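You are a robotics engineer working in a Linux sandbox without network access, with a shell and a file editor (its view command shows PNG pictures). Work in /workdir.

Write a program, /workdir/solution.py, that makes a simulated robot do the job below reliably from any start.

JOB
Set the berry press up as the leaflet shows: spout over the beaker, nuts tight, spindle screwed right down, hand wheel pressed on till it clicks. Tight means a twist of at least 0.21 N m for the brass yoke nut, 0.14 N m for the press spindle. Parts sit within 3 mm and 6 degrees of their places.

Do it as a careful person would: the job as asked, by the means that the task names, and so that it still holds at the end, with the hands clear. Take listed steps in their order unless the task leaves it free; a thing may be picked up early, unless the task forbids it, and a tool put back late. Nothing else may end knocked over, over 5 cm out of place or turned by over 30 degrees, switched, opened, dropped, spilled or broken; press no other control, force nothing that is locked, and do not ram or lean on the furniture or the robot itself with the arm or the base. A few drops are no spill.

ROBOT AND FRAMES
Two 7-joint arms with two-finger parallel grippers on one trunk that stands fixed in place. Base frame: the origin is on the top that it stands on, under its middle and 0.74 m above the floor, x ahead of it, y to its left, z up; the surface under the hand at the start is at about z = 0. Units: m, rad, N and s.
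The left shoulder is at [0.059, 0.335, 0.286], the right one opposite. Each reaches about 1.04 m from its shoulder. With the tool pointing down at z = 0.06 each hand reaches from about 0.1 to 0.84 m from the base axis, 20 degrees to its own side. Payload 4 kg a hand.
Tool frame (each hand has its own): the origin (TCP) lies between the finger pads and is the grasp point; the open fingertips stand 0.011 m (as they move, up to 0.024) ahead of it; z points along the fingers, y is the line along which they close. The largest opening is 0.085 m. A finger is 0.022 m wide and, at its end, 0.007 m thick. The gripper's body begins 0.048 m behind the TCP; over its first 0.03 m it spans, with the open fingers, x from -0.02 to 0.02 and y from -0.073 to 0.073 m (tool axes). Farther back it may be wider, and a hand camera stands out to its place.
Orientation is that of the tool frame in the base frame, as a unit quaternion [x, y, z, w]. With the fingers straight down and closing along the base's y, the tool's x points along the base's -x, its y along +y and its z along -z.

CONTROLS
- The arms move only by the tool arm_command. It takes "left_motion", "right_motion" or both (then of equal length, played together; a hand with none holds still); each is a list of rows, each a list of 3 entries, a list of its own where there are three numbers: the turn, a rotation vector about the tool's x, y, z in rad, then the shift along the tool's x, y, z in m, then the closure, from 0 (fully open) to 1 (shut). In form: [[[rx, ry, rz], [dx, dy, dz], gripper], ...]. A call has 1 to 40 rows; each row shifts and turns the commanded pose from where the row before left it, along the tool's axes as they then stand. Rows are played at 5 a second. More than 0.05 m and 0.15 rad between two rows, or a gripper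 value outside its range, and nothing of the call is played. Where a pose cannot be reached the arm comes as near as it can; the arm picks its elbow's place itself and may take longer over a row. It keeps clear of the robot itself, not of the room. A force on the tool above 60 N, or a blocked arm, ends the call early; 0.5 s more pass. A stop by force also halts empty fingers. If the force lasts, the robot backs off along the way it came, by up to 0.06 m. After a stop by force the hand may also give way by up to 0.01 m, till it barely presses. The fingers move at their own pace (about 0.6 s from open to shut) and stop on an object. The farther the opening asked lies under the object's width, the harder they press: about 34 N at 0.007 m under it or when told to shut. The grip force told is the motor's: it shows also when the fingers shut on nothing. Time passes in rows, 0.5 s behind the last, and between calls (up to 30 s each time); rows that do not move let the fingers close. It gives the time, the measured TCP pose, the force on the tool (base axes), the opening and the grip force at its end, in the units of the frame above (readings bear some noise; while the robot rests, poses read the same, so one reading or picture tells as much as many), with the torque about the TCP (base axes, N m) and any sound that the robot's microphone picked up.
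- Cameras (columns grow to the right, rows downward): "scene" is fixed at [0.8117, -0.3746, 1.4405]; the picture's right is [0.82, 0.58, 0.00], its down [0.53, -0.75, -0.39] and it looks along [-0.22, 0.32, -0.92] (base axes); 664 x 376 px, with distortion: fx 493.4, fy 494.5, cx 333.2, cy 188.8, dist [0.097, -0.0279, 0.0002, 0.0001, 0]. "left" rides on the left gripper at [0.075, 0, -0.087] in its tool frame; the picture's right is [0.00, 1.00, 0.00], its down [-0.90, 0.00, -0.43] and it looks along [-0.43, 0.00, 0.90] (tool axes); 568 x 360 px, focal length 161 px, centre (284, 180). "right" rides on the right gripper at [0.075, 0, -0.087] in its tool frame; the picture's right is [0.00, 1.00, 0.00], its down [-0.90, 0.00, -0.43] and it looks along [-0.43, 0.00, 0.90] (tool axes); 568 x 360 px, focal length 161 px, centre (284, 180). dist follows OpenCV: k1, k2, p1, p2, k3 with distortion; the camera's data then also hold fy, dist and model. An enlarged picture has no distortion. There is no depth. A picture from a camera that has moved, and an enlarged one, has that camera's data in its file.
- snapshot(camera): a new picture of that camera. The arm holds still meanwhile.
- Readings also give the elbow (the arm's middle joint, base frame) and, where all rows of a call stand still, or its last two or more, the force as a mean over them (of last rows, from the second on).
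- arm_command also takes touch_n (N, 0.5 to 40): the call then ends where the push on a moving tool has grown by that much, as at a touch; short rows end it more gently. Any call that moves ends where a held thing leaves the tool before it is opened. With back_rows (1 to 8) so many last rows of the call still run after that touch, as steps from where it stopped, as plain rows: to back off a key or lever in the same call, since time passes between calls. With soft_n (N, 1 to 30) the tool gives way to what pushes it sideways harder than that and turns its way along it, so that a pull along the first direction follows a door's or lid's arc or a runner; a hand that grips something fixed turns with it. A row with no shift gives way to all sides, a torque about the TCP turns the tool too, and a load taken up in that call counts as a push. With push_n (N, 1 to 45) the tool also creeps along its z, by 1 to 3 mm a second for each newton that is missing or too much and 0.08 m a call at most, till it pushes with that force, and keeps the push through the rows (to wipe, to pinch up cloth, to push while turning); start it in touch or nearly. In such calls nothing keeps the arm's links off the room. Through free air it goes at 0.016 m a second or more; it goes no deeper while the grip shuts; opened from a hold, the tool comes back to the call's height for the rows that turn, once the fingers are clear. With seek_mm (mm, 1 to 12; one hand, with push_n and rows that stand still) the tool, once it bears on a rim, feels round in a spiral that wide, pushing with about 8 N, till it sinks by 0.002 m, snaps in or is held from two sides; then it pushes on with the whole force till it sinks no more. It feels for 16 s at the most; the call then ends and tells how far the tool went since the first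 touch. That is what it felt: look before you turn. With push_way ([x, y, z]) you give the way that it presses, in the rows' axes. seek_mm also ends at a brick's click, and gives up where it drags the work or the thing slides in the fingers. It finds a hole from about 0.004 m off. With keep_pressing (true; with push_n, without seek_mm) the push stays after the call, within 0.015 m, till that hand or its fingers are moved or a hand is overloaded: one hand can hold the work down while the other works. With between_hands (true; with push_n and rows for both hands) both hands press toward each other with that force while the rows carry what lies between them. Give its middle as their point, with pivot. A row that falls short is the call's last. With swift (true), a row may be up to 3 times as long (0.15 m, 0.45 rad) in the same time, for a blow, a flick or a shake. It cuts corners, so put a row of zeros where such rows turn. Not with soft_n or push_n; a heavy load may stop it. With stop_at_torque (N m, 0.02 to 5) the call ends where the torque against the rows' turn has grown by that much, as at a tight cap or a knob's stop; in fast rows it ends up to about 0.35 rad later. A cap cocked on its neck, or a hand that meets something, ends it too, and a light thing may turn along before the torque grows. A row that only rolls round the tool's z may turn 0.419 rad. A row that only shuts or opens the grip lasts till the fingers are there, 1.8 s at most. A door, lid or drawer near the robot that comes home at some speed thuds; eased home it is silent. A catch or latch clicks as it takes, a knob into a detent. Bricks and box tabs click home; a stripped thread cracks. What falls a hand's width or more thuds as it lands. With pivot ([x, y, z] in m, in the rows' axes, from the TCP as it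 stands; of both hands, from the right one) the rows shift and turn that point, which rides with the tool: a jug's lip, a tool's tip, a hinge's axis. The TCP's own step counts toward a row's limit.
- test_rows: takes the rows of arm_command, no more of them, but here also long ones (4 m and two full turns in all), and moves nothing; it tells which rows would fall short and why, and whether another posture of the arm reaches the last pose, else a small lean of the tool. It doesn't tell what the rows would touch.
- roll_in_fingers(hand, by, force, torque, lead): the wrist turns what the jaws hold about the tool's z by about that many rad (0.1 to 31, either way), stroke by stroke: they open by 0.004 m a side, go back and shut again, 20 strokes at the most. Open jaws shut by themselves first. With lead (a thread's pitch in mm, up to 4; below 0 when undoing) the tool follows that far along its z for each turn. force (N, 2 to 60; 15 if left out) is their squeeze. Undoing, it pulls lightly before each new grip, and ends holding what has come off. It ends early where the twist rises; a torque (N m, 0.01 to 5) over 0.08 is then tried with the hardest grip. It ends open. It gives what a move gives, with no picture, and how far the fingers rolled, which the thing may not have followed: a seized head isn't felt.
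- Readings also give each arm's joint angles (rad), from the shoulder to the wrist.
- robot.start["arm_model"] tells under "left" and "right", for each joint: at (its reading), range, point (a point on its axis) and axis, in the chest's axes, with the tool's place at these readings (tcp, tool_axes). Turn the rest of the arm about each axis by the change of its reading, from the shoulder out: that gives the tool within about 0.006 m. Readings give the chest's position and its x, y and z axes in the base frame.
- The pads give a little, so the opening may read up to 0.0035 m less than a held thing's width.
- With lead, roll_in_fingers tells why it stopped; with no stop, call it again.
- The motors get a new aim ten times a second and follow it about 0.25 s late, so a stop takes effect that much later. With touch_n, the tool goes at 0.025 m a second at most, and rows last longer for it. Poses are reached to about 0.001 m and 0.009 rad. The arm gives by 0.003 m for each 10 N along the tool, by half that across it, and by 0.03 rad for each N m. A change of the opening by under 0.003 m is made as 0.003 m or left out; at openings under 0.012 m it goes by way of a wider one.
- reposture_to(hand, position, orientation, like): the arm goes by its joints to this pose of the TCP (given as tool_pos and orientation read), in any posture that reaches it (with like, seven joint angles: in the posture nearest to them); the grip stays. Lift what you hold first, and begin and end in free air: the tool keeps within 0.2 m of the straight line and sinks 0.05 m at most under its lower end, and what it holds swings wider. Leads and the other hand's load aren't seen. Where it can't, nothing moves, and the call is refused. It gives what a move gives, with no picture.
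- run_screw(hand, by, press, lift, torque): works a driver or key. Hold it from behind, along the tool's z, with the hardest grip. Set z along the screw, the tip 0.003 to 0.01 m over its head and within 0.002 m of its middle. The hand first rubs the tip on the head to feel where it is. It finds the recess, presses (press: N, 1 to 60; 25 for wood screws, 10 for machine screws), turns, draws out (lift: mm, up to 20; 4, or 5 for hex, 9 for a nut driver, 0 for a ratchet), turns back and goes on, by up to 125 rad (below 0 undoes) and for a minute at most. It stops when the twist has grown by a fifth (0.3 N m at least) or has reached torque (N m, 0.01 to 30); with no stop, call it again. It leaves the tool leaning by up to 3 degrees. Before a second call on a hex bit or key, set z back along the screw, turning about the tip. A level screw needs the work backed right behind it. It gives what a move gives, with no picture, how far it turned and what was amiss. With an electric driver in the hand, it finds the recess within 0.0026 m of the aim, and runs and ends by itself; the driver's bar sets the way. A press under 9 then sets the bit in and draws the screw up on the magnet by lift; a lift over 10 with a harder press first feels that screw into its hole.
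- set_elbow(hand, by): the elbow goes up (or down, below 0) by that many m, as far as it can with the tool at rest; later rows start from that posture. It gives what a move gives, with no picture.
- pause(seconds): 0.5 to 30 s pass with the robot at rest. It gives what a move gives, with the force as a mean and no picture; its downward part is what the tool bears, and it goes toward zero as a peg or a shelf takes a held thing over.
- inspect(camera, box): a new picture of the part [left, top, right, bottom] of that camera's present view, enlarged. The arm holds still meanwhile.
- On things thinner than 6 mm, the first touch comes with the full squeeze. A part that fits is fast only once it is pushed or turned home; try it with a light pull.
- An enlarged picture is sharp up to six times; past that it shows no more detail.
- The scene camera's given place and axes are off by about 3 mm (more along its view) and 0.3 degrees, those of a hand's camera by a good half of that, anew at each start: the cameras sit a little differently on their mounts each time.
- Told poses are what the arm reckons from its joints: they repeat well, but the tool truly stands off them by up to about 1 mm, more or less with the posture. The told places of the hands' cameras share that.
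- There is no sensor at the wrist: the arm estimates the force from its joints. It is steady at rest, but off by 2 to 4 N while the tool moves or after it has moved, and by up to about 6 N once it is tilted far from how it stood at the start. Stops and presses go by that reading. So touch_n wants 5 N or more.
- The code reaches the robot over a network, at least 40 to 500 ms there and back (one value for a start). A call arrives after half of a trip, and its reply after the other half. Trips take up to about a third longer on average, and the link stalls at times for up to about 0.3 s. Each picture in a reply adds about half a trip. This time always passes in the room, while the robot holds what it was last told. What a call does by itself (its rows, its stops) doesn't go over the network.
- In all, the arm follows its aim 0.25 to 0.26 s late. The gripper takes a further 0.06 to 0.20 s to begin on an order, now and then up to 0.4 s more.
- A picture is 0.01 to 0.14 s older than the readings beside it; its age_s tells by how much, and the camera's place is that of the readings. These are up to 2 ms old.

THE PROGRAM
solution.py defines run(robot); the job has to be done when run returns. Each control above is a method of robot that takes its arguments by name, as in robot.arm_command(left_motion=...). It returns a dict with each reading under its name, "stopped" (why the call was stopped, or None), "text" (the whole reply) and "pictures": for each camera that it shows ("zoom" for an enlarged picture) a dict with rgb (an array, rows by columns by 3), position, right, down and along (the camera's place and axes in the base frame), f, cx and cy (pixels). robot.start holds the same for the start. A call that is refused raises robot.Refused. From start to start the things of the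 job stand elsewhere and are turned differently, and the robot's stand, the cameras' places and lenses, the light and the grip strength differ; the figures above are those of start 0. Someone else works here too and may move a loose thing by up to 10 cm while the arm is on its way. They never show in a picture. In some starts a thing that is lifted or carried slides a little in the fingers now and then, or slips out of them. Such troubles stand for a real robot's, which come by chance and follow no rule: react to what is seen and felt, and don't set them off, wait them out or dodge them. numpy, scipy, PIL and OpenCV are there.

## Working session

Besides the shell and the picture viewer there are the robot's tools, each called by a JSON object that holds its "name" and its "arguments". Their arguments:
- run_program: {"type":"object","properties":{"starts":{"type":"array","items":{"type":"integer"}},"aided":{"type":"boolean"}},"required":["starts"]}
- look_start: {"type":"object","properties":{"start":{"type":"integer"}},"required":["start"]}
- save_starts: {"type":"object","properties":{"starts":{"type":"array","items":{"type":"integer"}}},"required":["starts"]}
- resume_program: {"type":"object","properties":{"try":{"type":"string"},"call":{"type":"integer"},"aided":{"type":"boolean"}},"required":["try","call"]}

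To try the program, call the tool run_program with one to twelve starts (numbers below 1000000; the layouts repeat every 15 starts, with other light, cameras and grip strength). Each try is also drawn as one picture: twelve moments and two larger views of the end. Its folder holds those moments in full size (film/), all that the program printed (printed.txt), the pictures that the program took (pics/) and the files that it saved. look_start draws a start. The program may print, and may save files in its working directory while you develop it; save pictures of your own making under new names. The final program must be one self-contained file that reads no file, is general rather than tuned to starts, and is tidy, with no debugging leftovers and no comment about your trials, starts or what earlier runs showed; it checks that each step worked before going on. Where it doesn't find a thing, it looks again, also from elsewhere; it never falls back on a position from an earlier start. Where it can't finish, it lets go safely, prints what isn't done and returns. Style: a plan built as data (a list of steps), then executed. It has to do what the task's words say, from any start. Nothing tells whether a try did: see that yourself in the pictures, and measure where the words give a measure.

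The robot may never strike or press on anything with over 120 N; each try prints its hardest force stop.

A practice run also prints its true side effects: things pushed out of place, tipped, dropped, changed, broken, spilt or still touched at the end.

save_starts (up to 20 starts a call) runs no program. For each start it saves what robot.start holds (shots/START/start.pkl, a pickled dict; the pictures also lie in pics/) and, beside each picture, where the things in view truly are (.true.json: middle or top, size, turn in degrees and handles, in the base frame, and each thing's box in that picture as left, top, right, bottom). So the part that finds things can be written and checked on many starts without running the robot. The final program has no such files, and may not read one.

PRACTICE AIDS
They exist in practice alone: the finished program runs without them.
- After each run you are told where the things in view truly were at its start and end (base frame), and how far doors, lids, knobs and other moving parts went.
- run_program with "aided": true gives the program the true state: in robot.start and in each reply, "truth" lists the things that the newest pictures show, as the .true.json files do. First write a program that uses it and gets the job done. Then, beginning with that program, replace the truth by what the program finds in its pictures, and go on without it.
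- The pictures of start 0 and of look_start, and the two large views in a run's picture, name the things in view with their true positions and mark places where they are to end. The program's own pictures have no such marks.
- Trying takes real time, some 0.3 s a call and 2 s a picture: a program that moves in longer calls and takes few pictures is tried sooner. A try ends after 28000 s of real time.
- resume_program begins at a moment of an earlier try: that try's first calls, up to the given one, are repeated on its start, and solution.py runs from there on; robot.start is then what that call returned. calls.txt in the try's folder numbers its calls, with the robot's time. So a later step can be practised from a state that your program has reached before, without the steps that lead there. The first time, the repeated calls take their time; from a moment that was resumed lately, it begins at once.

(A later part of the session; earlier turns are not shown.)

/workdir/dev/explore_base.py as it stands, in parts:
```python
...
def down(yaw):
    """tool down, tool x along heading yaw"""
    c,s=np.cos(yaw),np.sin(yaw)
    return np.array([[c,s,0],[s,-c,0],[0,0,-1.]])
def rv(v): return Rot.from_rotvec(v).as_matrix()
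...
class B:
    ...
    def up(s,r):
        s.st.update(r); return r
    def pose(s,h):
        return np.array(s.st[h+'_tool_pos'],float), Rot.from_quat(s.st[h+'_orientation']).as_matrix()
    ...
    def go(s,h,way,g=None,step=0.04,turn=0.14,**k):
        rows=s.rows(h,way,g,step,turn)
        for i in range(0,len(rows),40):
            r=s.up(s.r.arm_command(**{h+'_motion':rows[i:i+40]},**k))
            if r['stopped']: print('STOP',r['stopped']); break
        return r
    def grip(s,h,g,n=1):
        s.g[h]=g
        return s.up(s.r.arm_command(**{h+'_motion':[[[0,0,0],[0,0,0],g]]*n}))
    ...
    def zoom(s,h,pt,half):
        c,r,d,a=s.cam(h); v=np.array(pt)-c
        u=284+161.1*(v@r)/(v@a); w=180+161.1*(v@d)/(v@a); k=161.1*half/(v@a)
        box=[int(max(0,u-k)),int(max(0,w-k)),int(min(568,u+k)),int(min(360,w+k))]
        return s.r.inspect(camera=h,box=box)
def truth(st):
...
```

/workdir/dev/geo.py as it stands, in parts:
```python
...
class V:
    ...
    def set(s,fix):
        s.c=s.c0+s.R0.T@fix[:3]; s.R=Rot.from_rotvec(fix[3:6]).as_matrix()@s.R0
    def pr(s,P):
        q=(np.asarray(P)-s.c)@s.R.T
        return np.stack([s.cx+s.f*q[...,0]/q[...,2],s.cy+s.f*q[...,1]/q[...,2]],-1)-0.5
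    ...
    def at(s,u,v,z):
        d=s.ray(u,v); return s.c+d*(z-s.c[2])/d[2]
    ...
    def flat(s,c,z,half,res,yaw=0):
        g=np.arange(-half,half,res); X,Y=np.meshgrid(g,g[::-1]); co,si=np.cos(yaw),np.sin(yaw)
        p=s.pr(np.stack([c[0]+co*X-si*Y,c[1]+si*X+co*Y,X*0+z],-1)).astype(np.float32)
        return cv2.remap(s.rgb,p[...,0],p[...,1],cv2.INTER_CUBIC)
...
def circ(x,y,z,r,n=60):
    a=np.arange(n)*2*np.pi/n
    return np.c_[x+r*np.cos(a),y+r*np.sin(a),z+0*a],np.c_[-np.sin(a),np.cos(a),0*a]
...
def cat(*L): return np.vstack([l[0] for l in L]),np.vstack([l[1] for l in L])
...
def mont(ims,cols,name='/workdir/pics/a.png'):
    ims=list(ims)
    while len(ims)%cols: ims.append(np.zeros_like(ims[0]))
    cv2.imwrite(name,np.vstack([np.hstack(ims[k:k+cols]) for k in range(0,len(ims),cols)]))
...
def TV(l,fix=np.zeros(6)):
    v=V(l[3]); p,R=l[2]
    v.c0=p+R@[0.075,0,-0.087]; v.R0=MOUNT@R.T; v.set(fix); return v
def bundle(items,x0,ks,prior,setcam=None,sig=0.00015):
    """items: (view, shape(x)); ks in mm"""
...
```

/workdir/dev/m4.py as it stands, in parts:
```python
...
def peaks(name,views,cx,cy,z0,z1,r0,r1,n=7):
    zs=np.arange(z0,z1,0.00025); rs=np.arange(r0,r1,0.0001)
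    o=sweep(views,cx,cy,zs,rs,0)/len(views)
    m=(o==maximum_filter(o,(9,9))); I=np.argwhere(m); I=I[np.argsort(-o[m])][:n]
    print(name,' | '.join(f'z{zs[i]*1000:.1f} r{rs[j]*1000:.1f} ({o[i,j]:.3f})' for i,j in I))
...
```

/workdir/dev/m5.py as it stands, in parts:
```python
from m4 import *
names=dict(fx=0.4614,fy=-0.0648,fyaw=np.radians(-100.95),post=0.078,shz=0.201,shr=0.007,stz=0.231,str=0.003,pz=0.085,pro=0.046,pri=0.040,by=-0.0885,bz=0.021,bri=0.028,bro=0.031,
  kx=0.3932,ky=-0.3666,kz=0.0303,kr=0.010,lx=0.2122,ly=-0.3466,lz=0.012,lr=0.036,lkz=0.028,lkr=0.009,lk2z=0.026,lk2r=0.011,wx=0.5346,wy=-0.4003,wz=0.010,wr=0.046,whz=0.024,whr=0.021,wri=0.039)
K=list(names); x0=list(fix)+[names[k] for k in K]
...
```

View /workdir/pics/a.png

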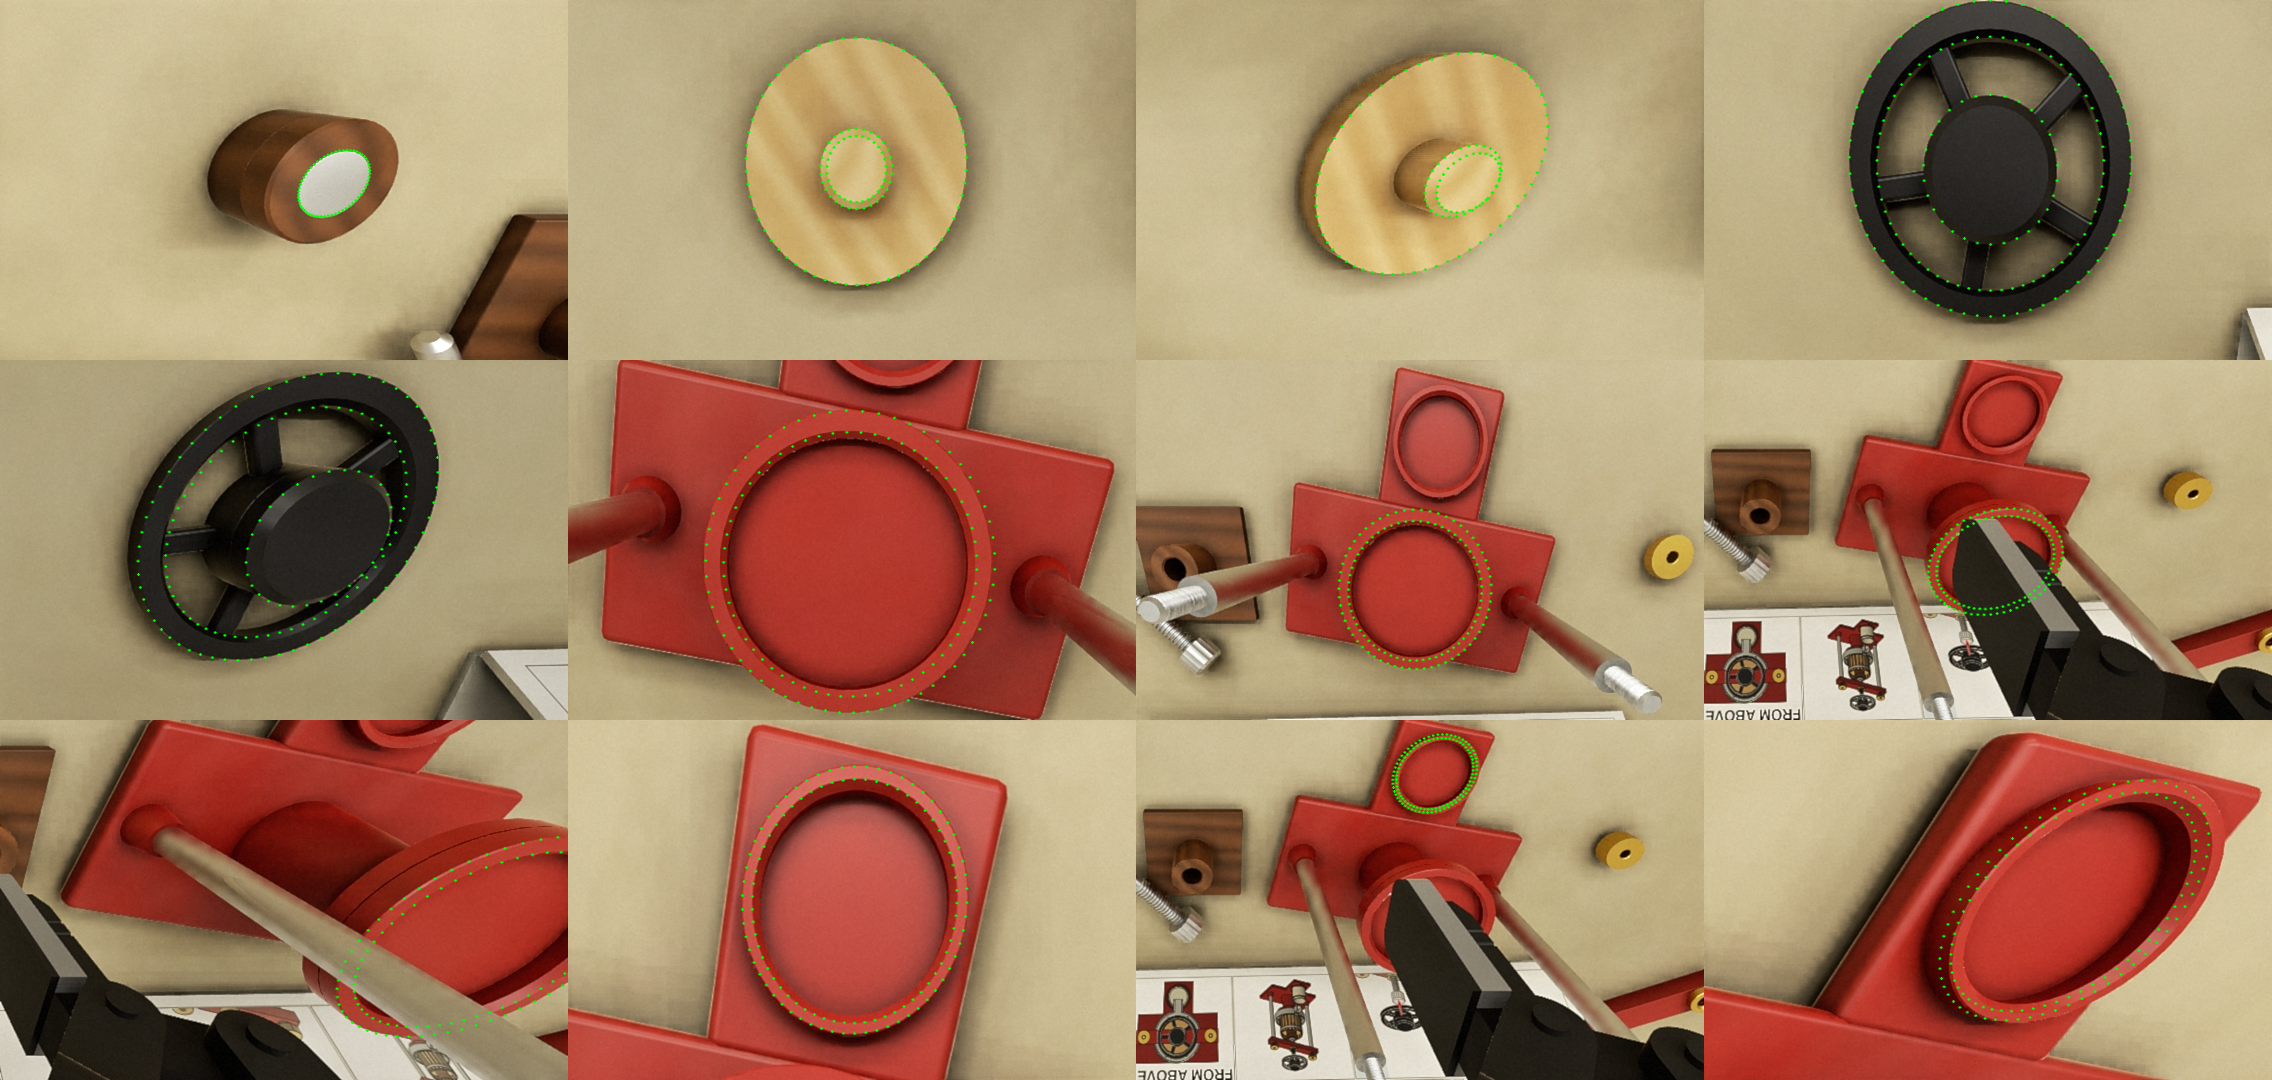

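```bash
cd /workdir/dev; sed -i 's/pz=0.085,pro=0.046,pri=0.040,by=-0.0885,bz=0.021,bri=0.028,bro=0.031/pz=0.083,pro=0.046,pri=0.040,by=-0.088,bz=0.0225,bri=0.0278,bro=0.0308/; s/wz=0.010,wr=0.046/wz=0.0125,wr=0.046/; s/wri=0.039/wri=0.039/; s/^mont.*/mont([cv2.resize(v.draw(sh(x)[0]),None,fx=.8,fy=.8) for v,sh in [items[i] for i in (13,14,17,20)] ],2)/' m5.py; python3 m5.py
cat > m6.py <<'EOF'
from m4 import *
import json
fix=pickle.load(open('fix4b.pkl','rb'))
vs=[TV(l,fix) for l in log]
# left camera calibration on the pan
def cam(x):
    for v in vs[32:]: v.set(x[:6])
items=[(vs[i],lambda x:circ(x[6],x[7],x[8],x[9],90)) for i in list(range(32,45))+[45]]
x,e=bundle(items,[0]*6+[0.3677,0.274,0.031,0.056],(1.5,1,.7,.5),lambda x:np.r_[x[:6]/np.array([.002]*3+[.003]*3),(x[8]-0.031)/3e-4],cam,sig=0.0002)
print(x*1000,e); pickle.dump(x[:6],open('fix4l.pkl','wb'))
peaks('pan',[vs[32],vs[34],vs[45]],x[6],x[7],0,0.035,0.03,0.06,8)
c=x[6:8]
ims=[vs[34].flat(c,0.031,0.09,0.00025,np.radians(-102)),vs[48].flat([0.603,0.257],0.016,0.1,0.2/720,np.radians(117))]
x,e=bundle([(vs[49],lambda x:circ(x[0],x[1],0.022,x[2]))],[0.603,0.257,0.015],(2,1,.5),lambda x:[]); print(x,e)
peaks('bush',[vs[49],vs[51]],x[0],x[1],0.01,0.03,0.004,0.018,8)
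ex=np.array([np.cos(np.radians(117)),np.sin(np.radians(117))])
for s in (1,-1):
    y,e=bundle([(vs[i],lambda x:circ(*x)) for i in (48,50)],[*(x[:2]+s*0.078*ex),0.016,0.005],(2,1,.5),lambda x:[]); print(y,e,np.linalg.norm(y[:2]-x[:2]))
mont([i[:720,:720,::-1] for i in ims],2,'/workdir/pics/b.png')
def PV(n,fix,off):
    d=json.load(open(f'/workdir/runs/004_start4/pics/{n:03d}_zoom.json')); d['rgb']=cv2.imread(f'/workdir/runs/004_start4/pics/{n:03d}_zoom.png')[...,::-1].copy()
    d['position']=np.array(d['position'])-off
    return V(d,fix)
fl=pickle.load(open('fix4l.pkl','rb')); ol=np.array([.6,-1.2,-.3])*1e-3; orr=np.array([1,-.4,0])*1e-3
for name,a,b,c0,z,r,top,f,o in (('nut',18,21,(0.443,0.122),0.017,0.0143,0.025,fl,ol),('beaker',25,28,(0.205,-0.002),0.055,0.025,0.06,fl,ol),('block',48,51,(0.393,-0.366),0.0303,0.01,0.035,fix,orr),('holder',65,62,(0.45,-0.23),0.04,0.015,0.045,fix,orr)):
    A,Bv=PV(a,f,o),PV(b,f,o)
    x,e=bundle([(A,lambda x:circ(x[0],x[1],z,x[2]))],[*c0,r],(2,1,.5),lambda x:[]); print(x,e)
    peaks(name,[A,Bv],*x[:2],0,top,0.002,r+0.01,8)
x,e=bundle([(vs[i],lambda x:cat(circ(x[0],x[1],x[2],x[3],200),circ(x[0],x[1],x[2],x[4],200))) for i in (18,19)],[0.1886,-0.1968,0.075,0.041,0.037],(1.5,1,.5),lambda x:[]); print(x,e)
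peaks('basket',[vs[18],vs[19]],x[0],x[1],0.02,0.08,0.034,0.045,8)
EOF
python3 m6.py
```

```text
[-0.746   2.2223  3.7489 -1.4717  0.0985 -1.6213] {'fx': 461.2, 'fy': -64.7, 'fyaw': -1757.9, 'post': 78.1, 'shz': 200.8, 'shr': 7.1, 'stz': 230.9, 'str': 4.0, 'pz': 81.2, 'pro': 46.4, 'pri': 39.7, 'by': -87.7, 'bz': 22.1, 'bri': 27.9, 'bro': 30.7, 'kx': 393.0, 'ky': -366.7, 'kz': 30.4, 'kr': 10.0, 'lx': 212.2, 'ly': -346.6, 'lz': 11.9, 'lr': 36.1, 'lkz': 28.0, 'lkr': 9.0, 'lk2z': 25.9, 'lk2r': 11.0, 'wx': 534.5, 'wy': -400.4, 'wz': 9.4, 'wr': 47.0, 'whz': 23.7, 'whr': 21.1, 'wri': 40.0} [(0.11, 60), (0.27, 46), (0.08, 60), (0.02, 60), (0.16, 60), (0.19, 60), (0.04, 60), (0.08, 60), (0.11, 60), (0.33, 60), (0.04, 120), (0.04, 111), (0.06, 144), (0.22, 147), (0.28, 73), (0.61, 115), (0.7, 76), (0.37, 48), (0.07, 120), (0.3, 93), (0.1, 97), (0.11, 48), (0.06, 42), (0.09, 50), (0.16, 42)]
[  0.3617   0.8576  -1.7751  -1.9028   1.5505  -0.1787 367.5231 273.1875  30.9625  55.222 ] [(0.08, 87), (0.19, 86), (0.14, 88), (0.3, 88), (0.15, 73), (0.18, 84), (0.16, 88), (0.27, 87), (0.11, 87), (0.25, 88), (0.05, 87), (0.24, 87), (0.18, 87), (0.52, 54)]
pan z29.0 r55.9 (0.110) | z29.0 r52.5 (0.105) | z27.0 r56.5 (0.103) | z31.2 r54.9 (0.099) | z31.0 r52.2 (0.097) | z9.5 r52.6 (0.096) | z33.8 r54.1 (0.095) | z12.0 r49.4 (0.095)
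[0.6026 0.258  0.0144] [(0.04, 60)]
bush z19.5 r15.0 (0.111) | z15.5 r4.6 (0.110) | z22.8 r4.4 (0.109) | z16.8 r4.3 (0.109) | z19.8 r4.4 (0.107) | z17.3 r6.8 (0.107) | z18.5 r7.4 (0.107) | z13.0 r14.4 (0.106)
[0.5675 0.3274 0.0148 0.0048] [(0.12, 60), (0.21, 60)] 0.07780739315915204
[0.6372 0.1882 0.0142 0.0047] [(0.07, 60), (0.13, 60)] 0.07786503746228775
[0.4436 0.1221 0.0145] [(0.03, 60)]
nut z15.0 r4.3 (0.119) | z17.0 r2.7 (0.118) | z17.0 r2.2 (0.117) | z13.8 r3.0 (0.117) | z12.8 r2.2 (0.116) | z15.2 r14.9 (0.112) | z4.0 r15.7 (0.108) | z0.8 r16.1 (0.103)
[ 0.2052 -0.0023  0.0246] [(0.02, 60)]
beaker z53.8 r21.7 (0.112) | z53.2 r25.1 (0.108) | z40.2 r24.0 (0.104) | z47.0 r25.9 (0.102) | z44.0 r26.7 (0.100) | z44.2 r23.4 (0.099) | z56.2 r21.4 (0.099) | z50.2 r22.2 (0.099)
[ 0.3931 -0.3669  0.01  ] [(0.01, 60)]
block z31.0 r10.0 (0.120) | z30.8 r10.0 (0.120) | z29.5 r18.9 (0.112) | z30.5 r18.1 (0.102) | z19.5 r19.6 (0.091) | z20.2 r10.8 (0.088) | z22.5 r19.0 (0.087) | z25.0 r18.8 (0.086)
[ 0.4505 -0.2303  0.0159] [(0.06, 60)]
holder z39.2 r7.1 (0.120) | z39.2 r7.2 (0.120) | z39.5 r7.4 (0.120) | z39.5 r7.5 (0.120) | z39.8 r7.5 (0.120) | z39.8 r7.4 (0.120) | z39.5 r7.6 (0.120) | z39.8 r7.3 (0.120)
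[ 0.1887 -0.1968  0.0751  0.0411  0.0372] [(0.1, 293), (0.15, 355)]
basket z45.0 r36.5 (0.113) | z74.8 r37.5 (0.113) | z20.2 r41.7 (0.110) | z51.8 r35.2 (0.110) | z22.8 r42.8 (0.108) | z33.0 r38.6 (0.108) | z27.0 r39.6 (0.107) | z40.0 r37.4 (0.107)
```

View /workdir/pics/a.png

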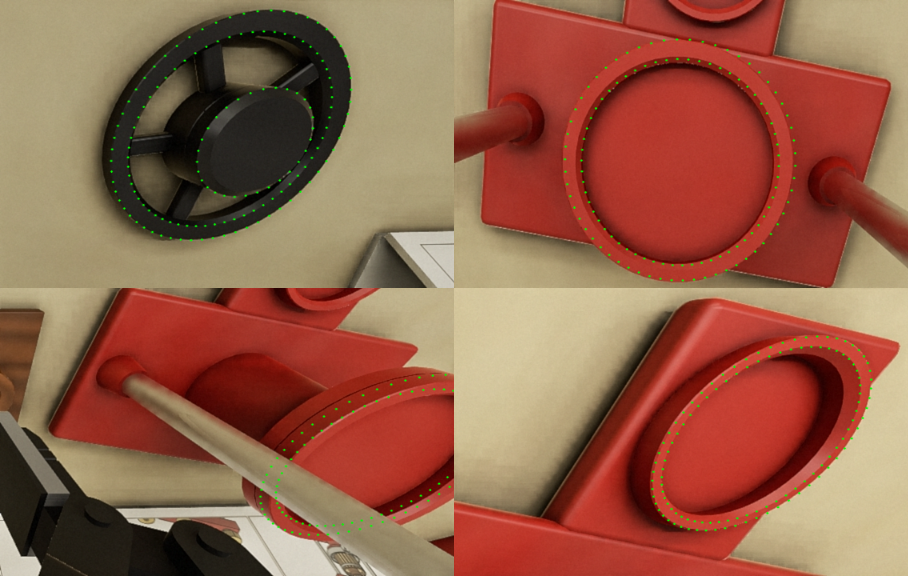

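View /workdir/pics/b.png

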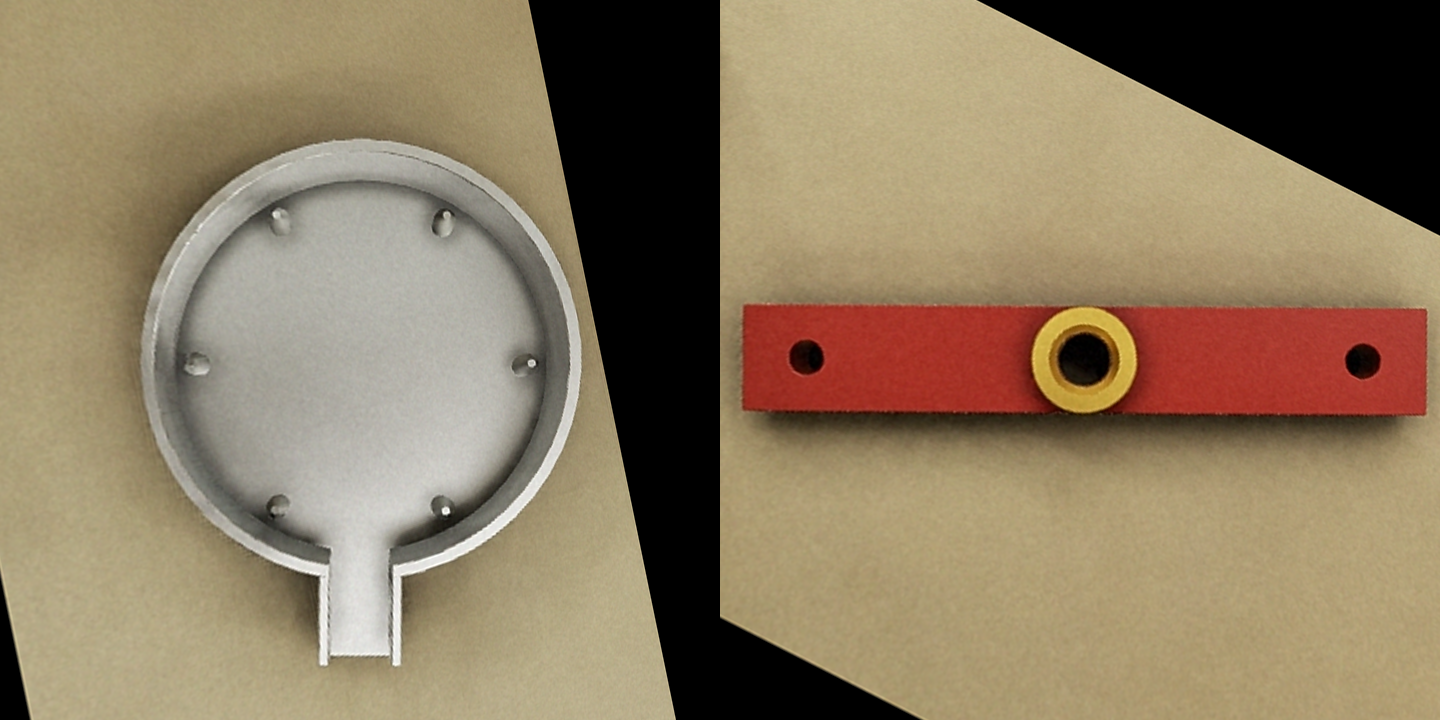

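```bash
cd /workdir
cd dev; cat > m7.py <<'EOF'
from geo import *
for i,wall,table in ((1,[(30,93),(90,90),(620,90)],[(123,3),(592,4),(625,326),(95,318)]),(9,[(30,172),(620,140)],[(160,75),(532,57),(599,319),(123,352)]),(8,[(30,138),(630,42)],[(96,32),(124,374)])):
    d=pickle.load(open(f'/workdir/shots/{i}/start.pkl','rb')); p=d['pictures']['scene']; v=V(p)
    K=np.array([[p['f'],0,p['cx']],[0,p['fy'],p['cy']],[0,0,1]])
    def und(u): return cv2.undistortPoints(np.array([[u]],float),K,np.array(p['dist']),P=K)[0,0]
    print(i,[v.at(*und(u),-0.66)[:2] for u in wall],[v.at(*und(u),0)[:2] for u in table])
EOF
python3 m7.py
```

```text
1 [array([-0.82  ,  0.4173]), array([-0.5819,  0.4369]), array([1.6469, 0.4518])] [array([-0.1402,  0.4302]), array([1.1591, 0.4338]), array([ 1.1652, -0.4237]), array([-0.1381, -0.4185])]
9 [array([0.7873, 1.3135]), array([ 0.7523, -1.3491])] [array([0.8071, 0.5401]), array([ 0.7853, -0.7095]), array([-0.0731, -0.705 ]), array([-0.0672,  0.5919])]
8 [array([ 1.7317, -0.4376]), array([-0.7079, -0.4577])] [array([ 1.144 , -0.4472]), array([1.1438, 0.4109])]
```

```bash
cd /workdir; cat > dev/e1.py <<'EOF'
def run(robot):
    b=B(robot)
    def rep(tag,h):
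        s=b.st; print(tag,h[0],'t',s['t'],np.array(s[h+'_tool_pos']),'q',s[h+'_joint angles'],'el',s[h+'_elbow'],s['stopped'])
    h='left'
    p,R=b.pose(h)
    b.go(h,[([0.4,0.2,0.36],down(np.pi*1.4)),([0.4,0.2,0.36],down(-0.3))]); rep('turn',h)
    r=b.up(robot.set_elbow(hand=h,by=0.2)); rep('elbow',h); print(r['text'][-300:])
    for q in ([0.55,0.25,0.33],[0.3,0.3,0.33],[0.2,0.05,0.33],[0.2,0.05,0.1],[0.1,0.1,0.1],[0.3,0.1,0.33],[0.4,0.33,0.33]):
        az=np.arctan2(q[1]-0.33,q[0]-0.06)
        b.go(h,[(q,down(az))]); rep('go',h)
    b.go(h,[([0.4,0.33,0.33],down(2))]); rep('turn',h)
    b.go(h,[([0.4,0.33,0.33],down(0))]); rep('turn',h)
    r=b.up(robot.reposture_to(hand=h,position=[0.4,0.1,0.36],orientation=list(Rot.from_matrix(down(0)).as_quat()),like=[0.6,0.3,0,1.4,0,1.4,-0.6])); rep('repost',h)
    for g in (0.2,0.4,0.5,0.6,0.7,0.8,0.9,0.95,1,0.9,0.5,0):
        t=b.st['t']; r=b.grip(h,g); print(g,r['left_opening'],r['left_grasp_force'],round(r['t']-t,2))
    for rows in ([[[0,0,0],[0.5,0,0],0]],[[[0,0,0],[-0.4,0,0],0]],[[[0,0,0],[0.1,0,0],0],[[0,0,4],[0,0,0],0]],[[[0,0,0],[0,0.25,0],0]]):
        r=robot.test_rows(left_motion=rows); print(r.keys(),r['text'])
    # photograph the left hand from the right
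    h='right'
    b.go('left',[([0.4,0.1,0.33],down(0))])
    Q=down(-np.pi/2)@rv([0,-1.2,0])
    b.go(h,[([0.4,-0.25,0.40],down(np.pi*1.5)),([0.4,-0.12,0.42],Q)]); b.grip(h,0); rep('x',h)
    log=[]
    for g,yaw in ((0,0),(0,np.pi/2),(1,np.pi/2),(0.6,np.pi/2)):
        b.go('left',[([0.4,0.1,0.33],down(yaw))],g=g); b.grip('left',g)
        r=b.zoom(h,[0.4,0.1,0.44],0.14)
        log.append(('hand',h,b.pose(h),r['pictures']['zoom'],b.pose('left')))
    pickle.dump(log,open('log.pkl','wb'))
EOF
cat dev/explore_base.py dev/e1.py > solution.py
```

```text
(no output)
```

{"name": "run_program", "arguments": {"starts": [4]}}

```text
start 4: the program ran to its end; ended at 58 s after 43 calls; force stops 0; side effects: none; picture: runs/007_start4/film.png
truly, at the start (base frame, m): berry press frame middle [0.427, -0.058, 0.116], turned -101.0 degrees; juice beaker middle [0.205, -0.002, 0.028], turned -65.0 degrees; juice pan middle [0.354, 0.276, 0.016], turned -102.0 degrees; currant basket middle [0.189, -0.197, 0.038], turned -137.0 degrees; press plate middle [0.212, -0.347, 0.014], turned -143.0 degrees; pressure block middle [0.393, -0.366, 0.015], turned -90.0 degrees; press yoke middle [0.603, 0.257, 0.011], turned 117.0 degrees; brass yoke nut middle [0.289, 0.041, 0.009], turned 95.0 degrees; brass yoke nut middle [0.443, 0.122, 0.009], turned -39.0 degrees; press spindle middle [0.488, -0.263, 0.015], turned -44.0 degrees; black hand wheel middle [0.534, -0.4, 0.014], turned -83.0 degrees; spindle holder middle [0.45, -0.23, 0.02], turned -90.0 degrees; press leaflet middle [0.669, -0.093, 0.133], turned -88.0 degrees
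truly, at the end (base frame, m): berry press frame middle [0.427, -0.058, 0.116], turned -101.0 degrees; juice beaker middle [0.205, -0.002, 0.028], turned -65.0 degrees; juice pan middle [0.354, 0.276, 0.016], turned -102.0 degrees; currant basket middle [0.189, -0.197, 0.038], turned -137.0 degrees; press plate middle [0.212, -0.347, 0.014], turned -143.0 degrees; pressure block middle [0.393, -0.366, 0.015], turned -90.0 degrees; press yoke middle [0.603, 0.257, 0.011], turned 117.0 degrees; brass yoke nut middle [0.289, 0.041, 0.009], turned 95.0 degrees; brass yoke nut middle [0.443, 0.122, 0.009], turned -39.0 degrees; press spindle middle [0.488, -0.263, 0.015], turned -44.0 degrees; black hand wheel middle [0.534, -0.4, 0.014], turned -83.0 degrees; spindle holder middle [0.45, -0.23, 0.02], turned -90.0 degrees; press leaflet middle [0.669, -0.093, 0.133], turned -88.0 degrees
7031] None
elbow l t 5.7 [0.3997 0.1995 0.3601] q [0.11, 0.134, -0.297, 1.55, 0.04, 1.463, -0.108] el [0.115, 0.33, 0.7031] None
 0.2, 0.1]
right_moment: [-0.02, 0.01, -0.04]
right_opening: 0.0851
right_grasp_force: 0.0
right_joint angles: [-0.738, 0.637, -1.468, 1.559, 0.634, 1.518, 2.4]
right_elbow: [0.2341, -0.5031, 0.6279]
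chest position: [-0.0, -0.0, 0.2857]
chest axes: [[1.0, 0.0, 0.0], [0.0, 1.0, 0.0], [0.0, 0.0, 1.0]]
go l t 7.5 [0.5503 0.2503 0.3289] q [0.042, 0.468, -0.199, 1.187, 0.087, 1.501, -0.063] el [0.2491, 0.3271, 0.6618] None
go l t 9.6 [0.299  0.2987 0.3292] q [-0.079, -0.164, -0.168, 1.93, -0.026, 1.365, 0.037] el [-0.0101, 0.33, 0.7009] None
go l t 12.0 [0.1999 0.0506 0.3302] q [0.4, 0.042, -0.723, 1.752, 0.026, 1.358, -0.021] el [0.0751, 0.331, 0.7059] None
go l t 13.8 [0.1994 0.0496 0.1   ] q [0.646, 0.442, -0.592, 2.215, 0.429, 0.599, -0.44] el [0.205, 0.2291, 0.668] None
go l t 15.2 [0.1011 0.1003 0.0995] q [0.833, 0.319, -0.684, 2.452, 0.463, 0.478, -0.51] el [0.151, 0.2401, 0.6871] None
go l t 17.4 [0.3006 0.1    0.3296] q [0.194, 0.093, -0.613, 1.709, 0.049, 1.356, -0.045] el [0.096, 0.3299, 0.7049] None
go l t 19.6 [0.399  0.3299 0.3299] q [-0.199, 0.086, -0.22, 1.698, 0.024, 1.361, -0.031] el [0.092, 0.342, 0.7049] None
turn l t 23.2 [0.4001 0.33   0.3303] q [-0.086, 0.079, -0.086, 1.703, 0.003, 1.358, -2.004] el [0.0919, 0.3383, 0.7051] None
turn l t 26.9 [0.4002 0.3301 0.3301] q [-0.168, 0.087, -0.185, 1.696, 0.021, 1.363, -0.012] el [0.0941, 0.3412, 0.7049] None
repost l t 29.8 [0.3997 0.1    0.3596] q [0.565, 0.236, -0.031, 1.417, 0.005, 1.492, -0.593] el [0.1461, 0.2821, 0.6951] None
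0.2 0.0683 0.1 1.0
0.4 0.0513 0.1 1.0
0.5 0.0423 0.1 1.0
0.6 0.0345 0.0 1.0
0.7 0.0253 0.1 1.1
0.8 0.0173 0.1 1.0
0.9 0.0087 0.0 1.0
0.95 0.0039 0.1 1.3
1 0.0 26.7 1.0
0.9 0.008 0.1 1.0
0.5 0.0428 0.1 1.2
0 0.0851 0.1 1.2
dict_keys(['stopped', 'text', 'left hand would fall short', 'pictures']) left hand would fall short: row 1 (row 1: joint 6 at its end (1 is at the shoulder); short by 0.257 m and 0.0 rad; no clear posture reaches the last pose from here)
dict_keys(['stopped', 'text', 'every row is in reach', 'pictures']) every row is in reach
dict_keys(['stopped', 'text', 'every row is in reach', 'pictures']) every row is in reach
dict_keys(['stopped', 'text', 'every row is in reach', 'pictures']) every row is in reach
x r t 47.2 [ 0.4145 -0.2587  0.3766] q [-0.567, 0.944, -2.108, 1.491, 0.901, 2.049, 3.063] el [0.337, -0.524, 0.5369] None
```

```bash
cd /workdir; head -3 runs/007_start4/printed.txt; cd dev; cat > m8.py <<'EOF'
from geo import *
log=pickle.load(open('/workdir/runs/007_start4/log.pkl','rb'))
ims=[]
for l in log:
    v=TV(l,pickle.load(open('fix4b.pkl','rb'))); p,R=l[4]
    g=np.arange(-0.14,0.14,0.0006); X,Z=np.meshgrid(g,np.arange(0.3,-0.04,-0.0006))
    uv=v.pr(np.stack([p[0]+X,p[1]+0*X,p[2]+Z],-1)).astype(np.float32)
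    im=cv2.remap(v.rgb,uv[...,0],uv[...,1],cv2.INTER_CUBIC)[...,::-1].copy()
    for x in np.arange(-0.12,0.13,0.02):
        for z in np.arange(-0.02,0.3,0.02):
            cv2.circle(im,(int((x+0.14)/0.0006),int((0.3-z)/0.0006)),1+(abs(x)<1e-6 or abs(z)<1e-6 or abs(abs(z-0.15)-0.05)<1e-6),(0,255,0),-1)
    ims.append(im)
mont(ims,4)
EOF
python3 m8.py
```

```text
turn l t 4.8 [0.3996 0.1994 0.36  ] q [0.112, 0.134, -0.297, 1.55, 0.04, 1.463, -0.112] el [0.115, 0.33, 0.7031] None
elbow l t 5.7 [0.3997 0.1995 0.3601] q [0.11, 0.134, -0.297, 1.55, 0.04, 1.463, -0.108] el [0.115, 0.33, 0.7031] None
 0.2, 0.1]
```

View /workdir/pics/a.png

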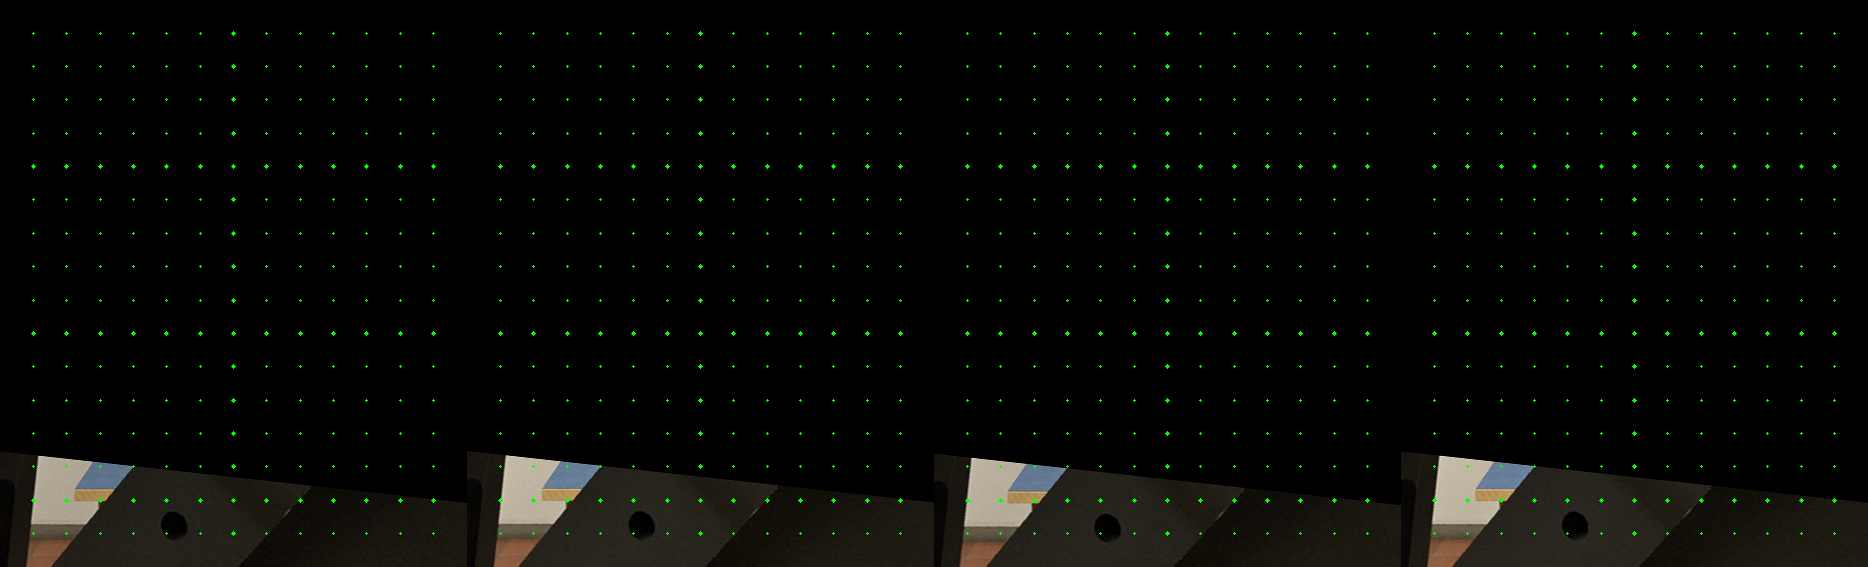

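```bash
cd /workdir; cat > dev/e1.py <<'EOF'
def run(robot):
    b=B(robot)
    T=truth(robot.start)
    pic=robot.start['pictures']['scene']
    def sz(pt,half):
        v=np.array(pt)-pic['position']; d=v@pic['along']; x,y=v@pic['right']/d,v@pic['down']/d
        r2=x*x+y*y; k=1+pic['dist'][0]*r2+pic['dist'][1]*r2*r2
        u=pic['cx']+pic['f']*x*k; w=pic['cy']+pic['f']*y*k; k=pic['f']*half/d
        return robot.inspect(camera='scene',box=[int(max(0,u-k)),int(max(0,w-k)),int(min(664,u+k)),int(min(376,w+k))])['pictures']['zoom']
    log=[]
    if pic['position'][2]<0.7:
        P=np.array([0.55,-0.25,0.2]); az=np.arctan2(*(pic['position']-P)[1::-1])
        b.go('right',[([0.45,-0.25,0.3],down(2.0)),(P,down(1.0))])
        for g,yaw in ((0,az+np.pi/2),(0,az),(1,az),(0.6,az)):
            b.go('right',[(P,down(yaw))],g=g); b.grip('right',g)
            log.append((sz(P+[0,0,0.12],0.17),b.pose('right'),az))
        pickle.dump(log,open('log.pkl','wb'))
    else:
        c=np.array(T['spindle']['centre']); h='left' if c[1]>0 else 'right'
        D=down(np.pi*(1 if h=='left' else 0.9))
        p,R=b.pose(h)
        t=np.array([min(c[0]+0.06,0.66),c[1],0.3])
        b.go(h,[([p[0],p[1],0.33],D),(t,D)]); b.grip(h,0)
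        b.zoom(h,c,0.07)
        sz(c,0.07)
EOF
cat dev/explore_base.py dev/e1.py > solution.py
```

```text
(no output)
```

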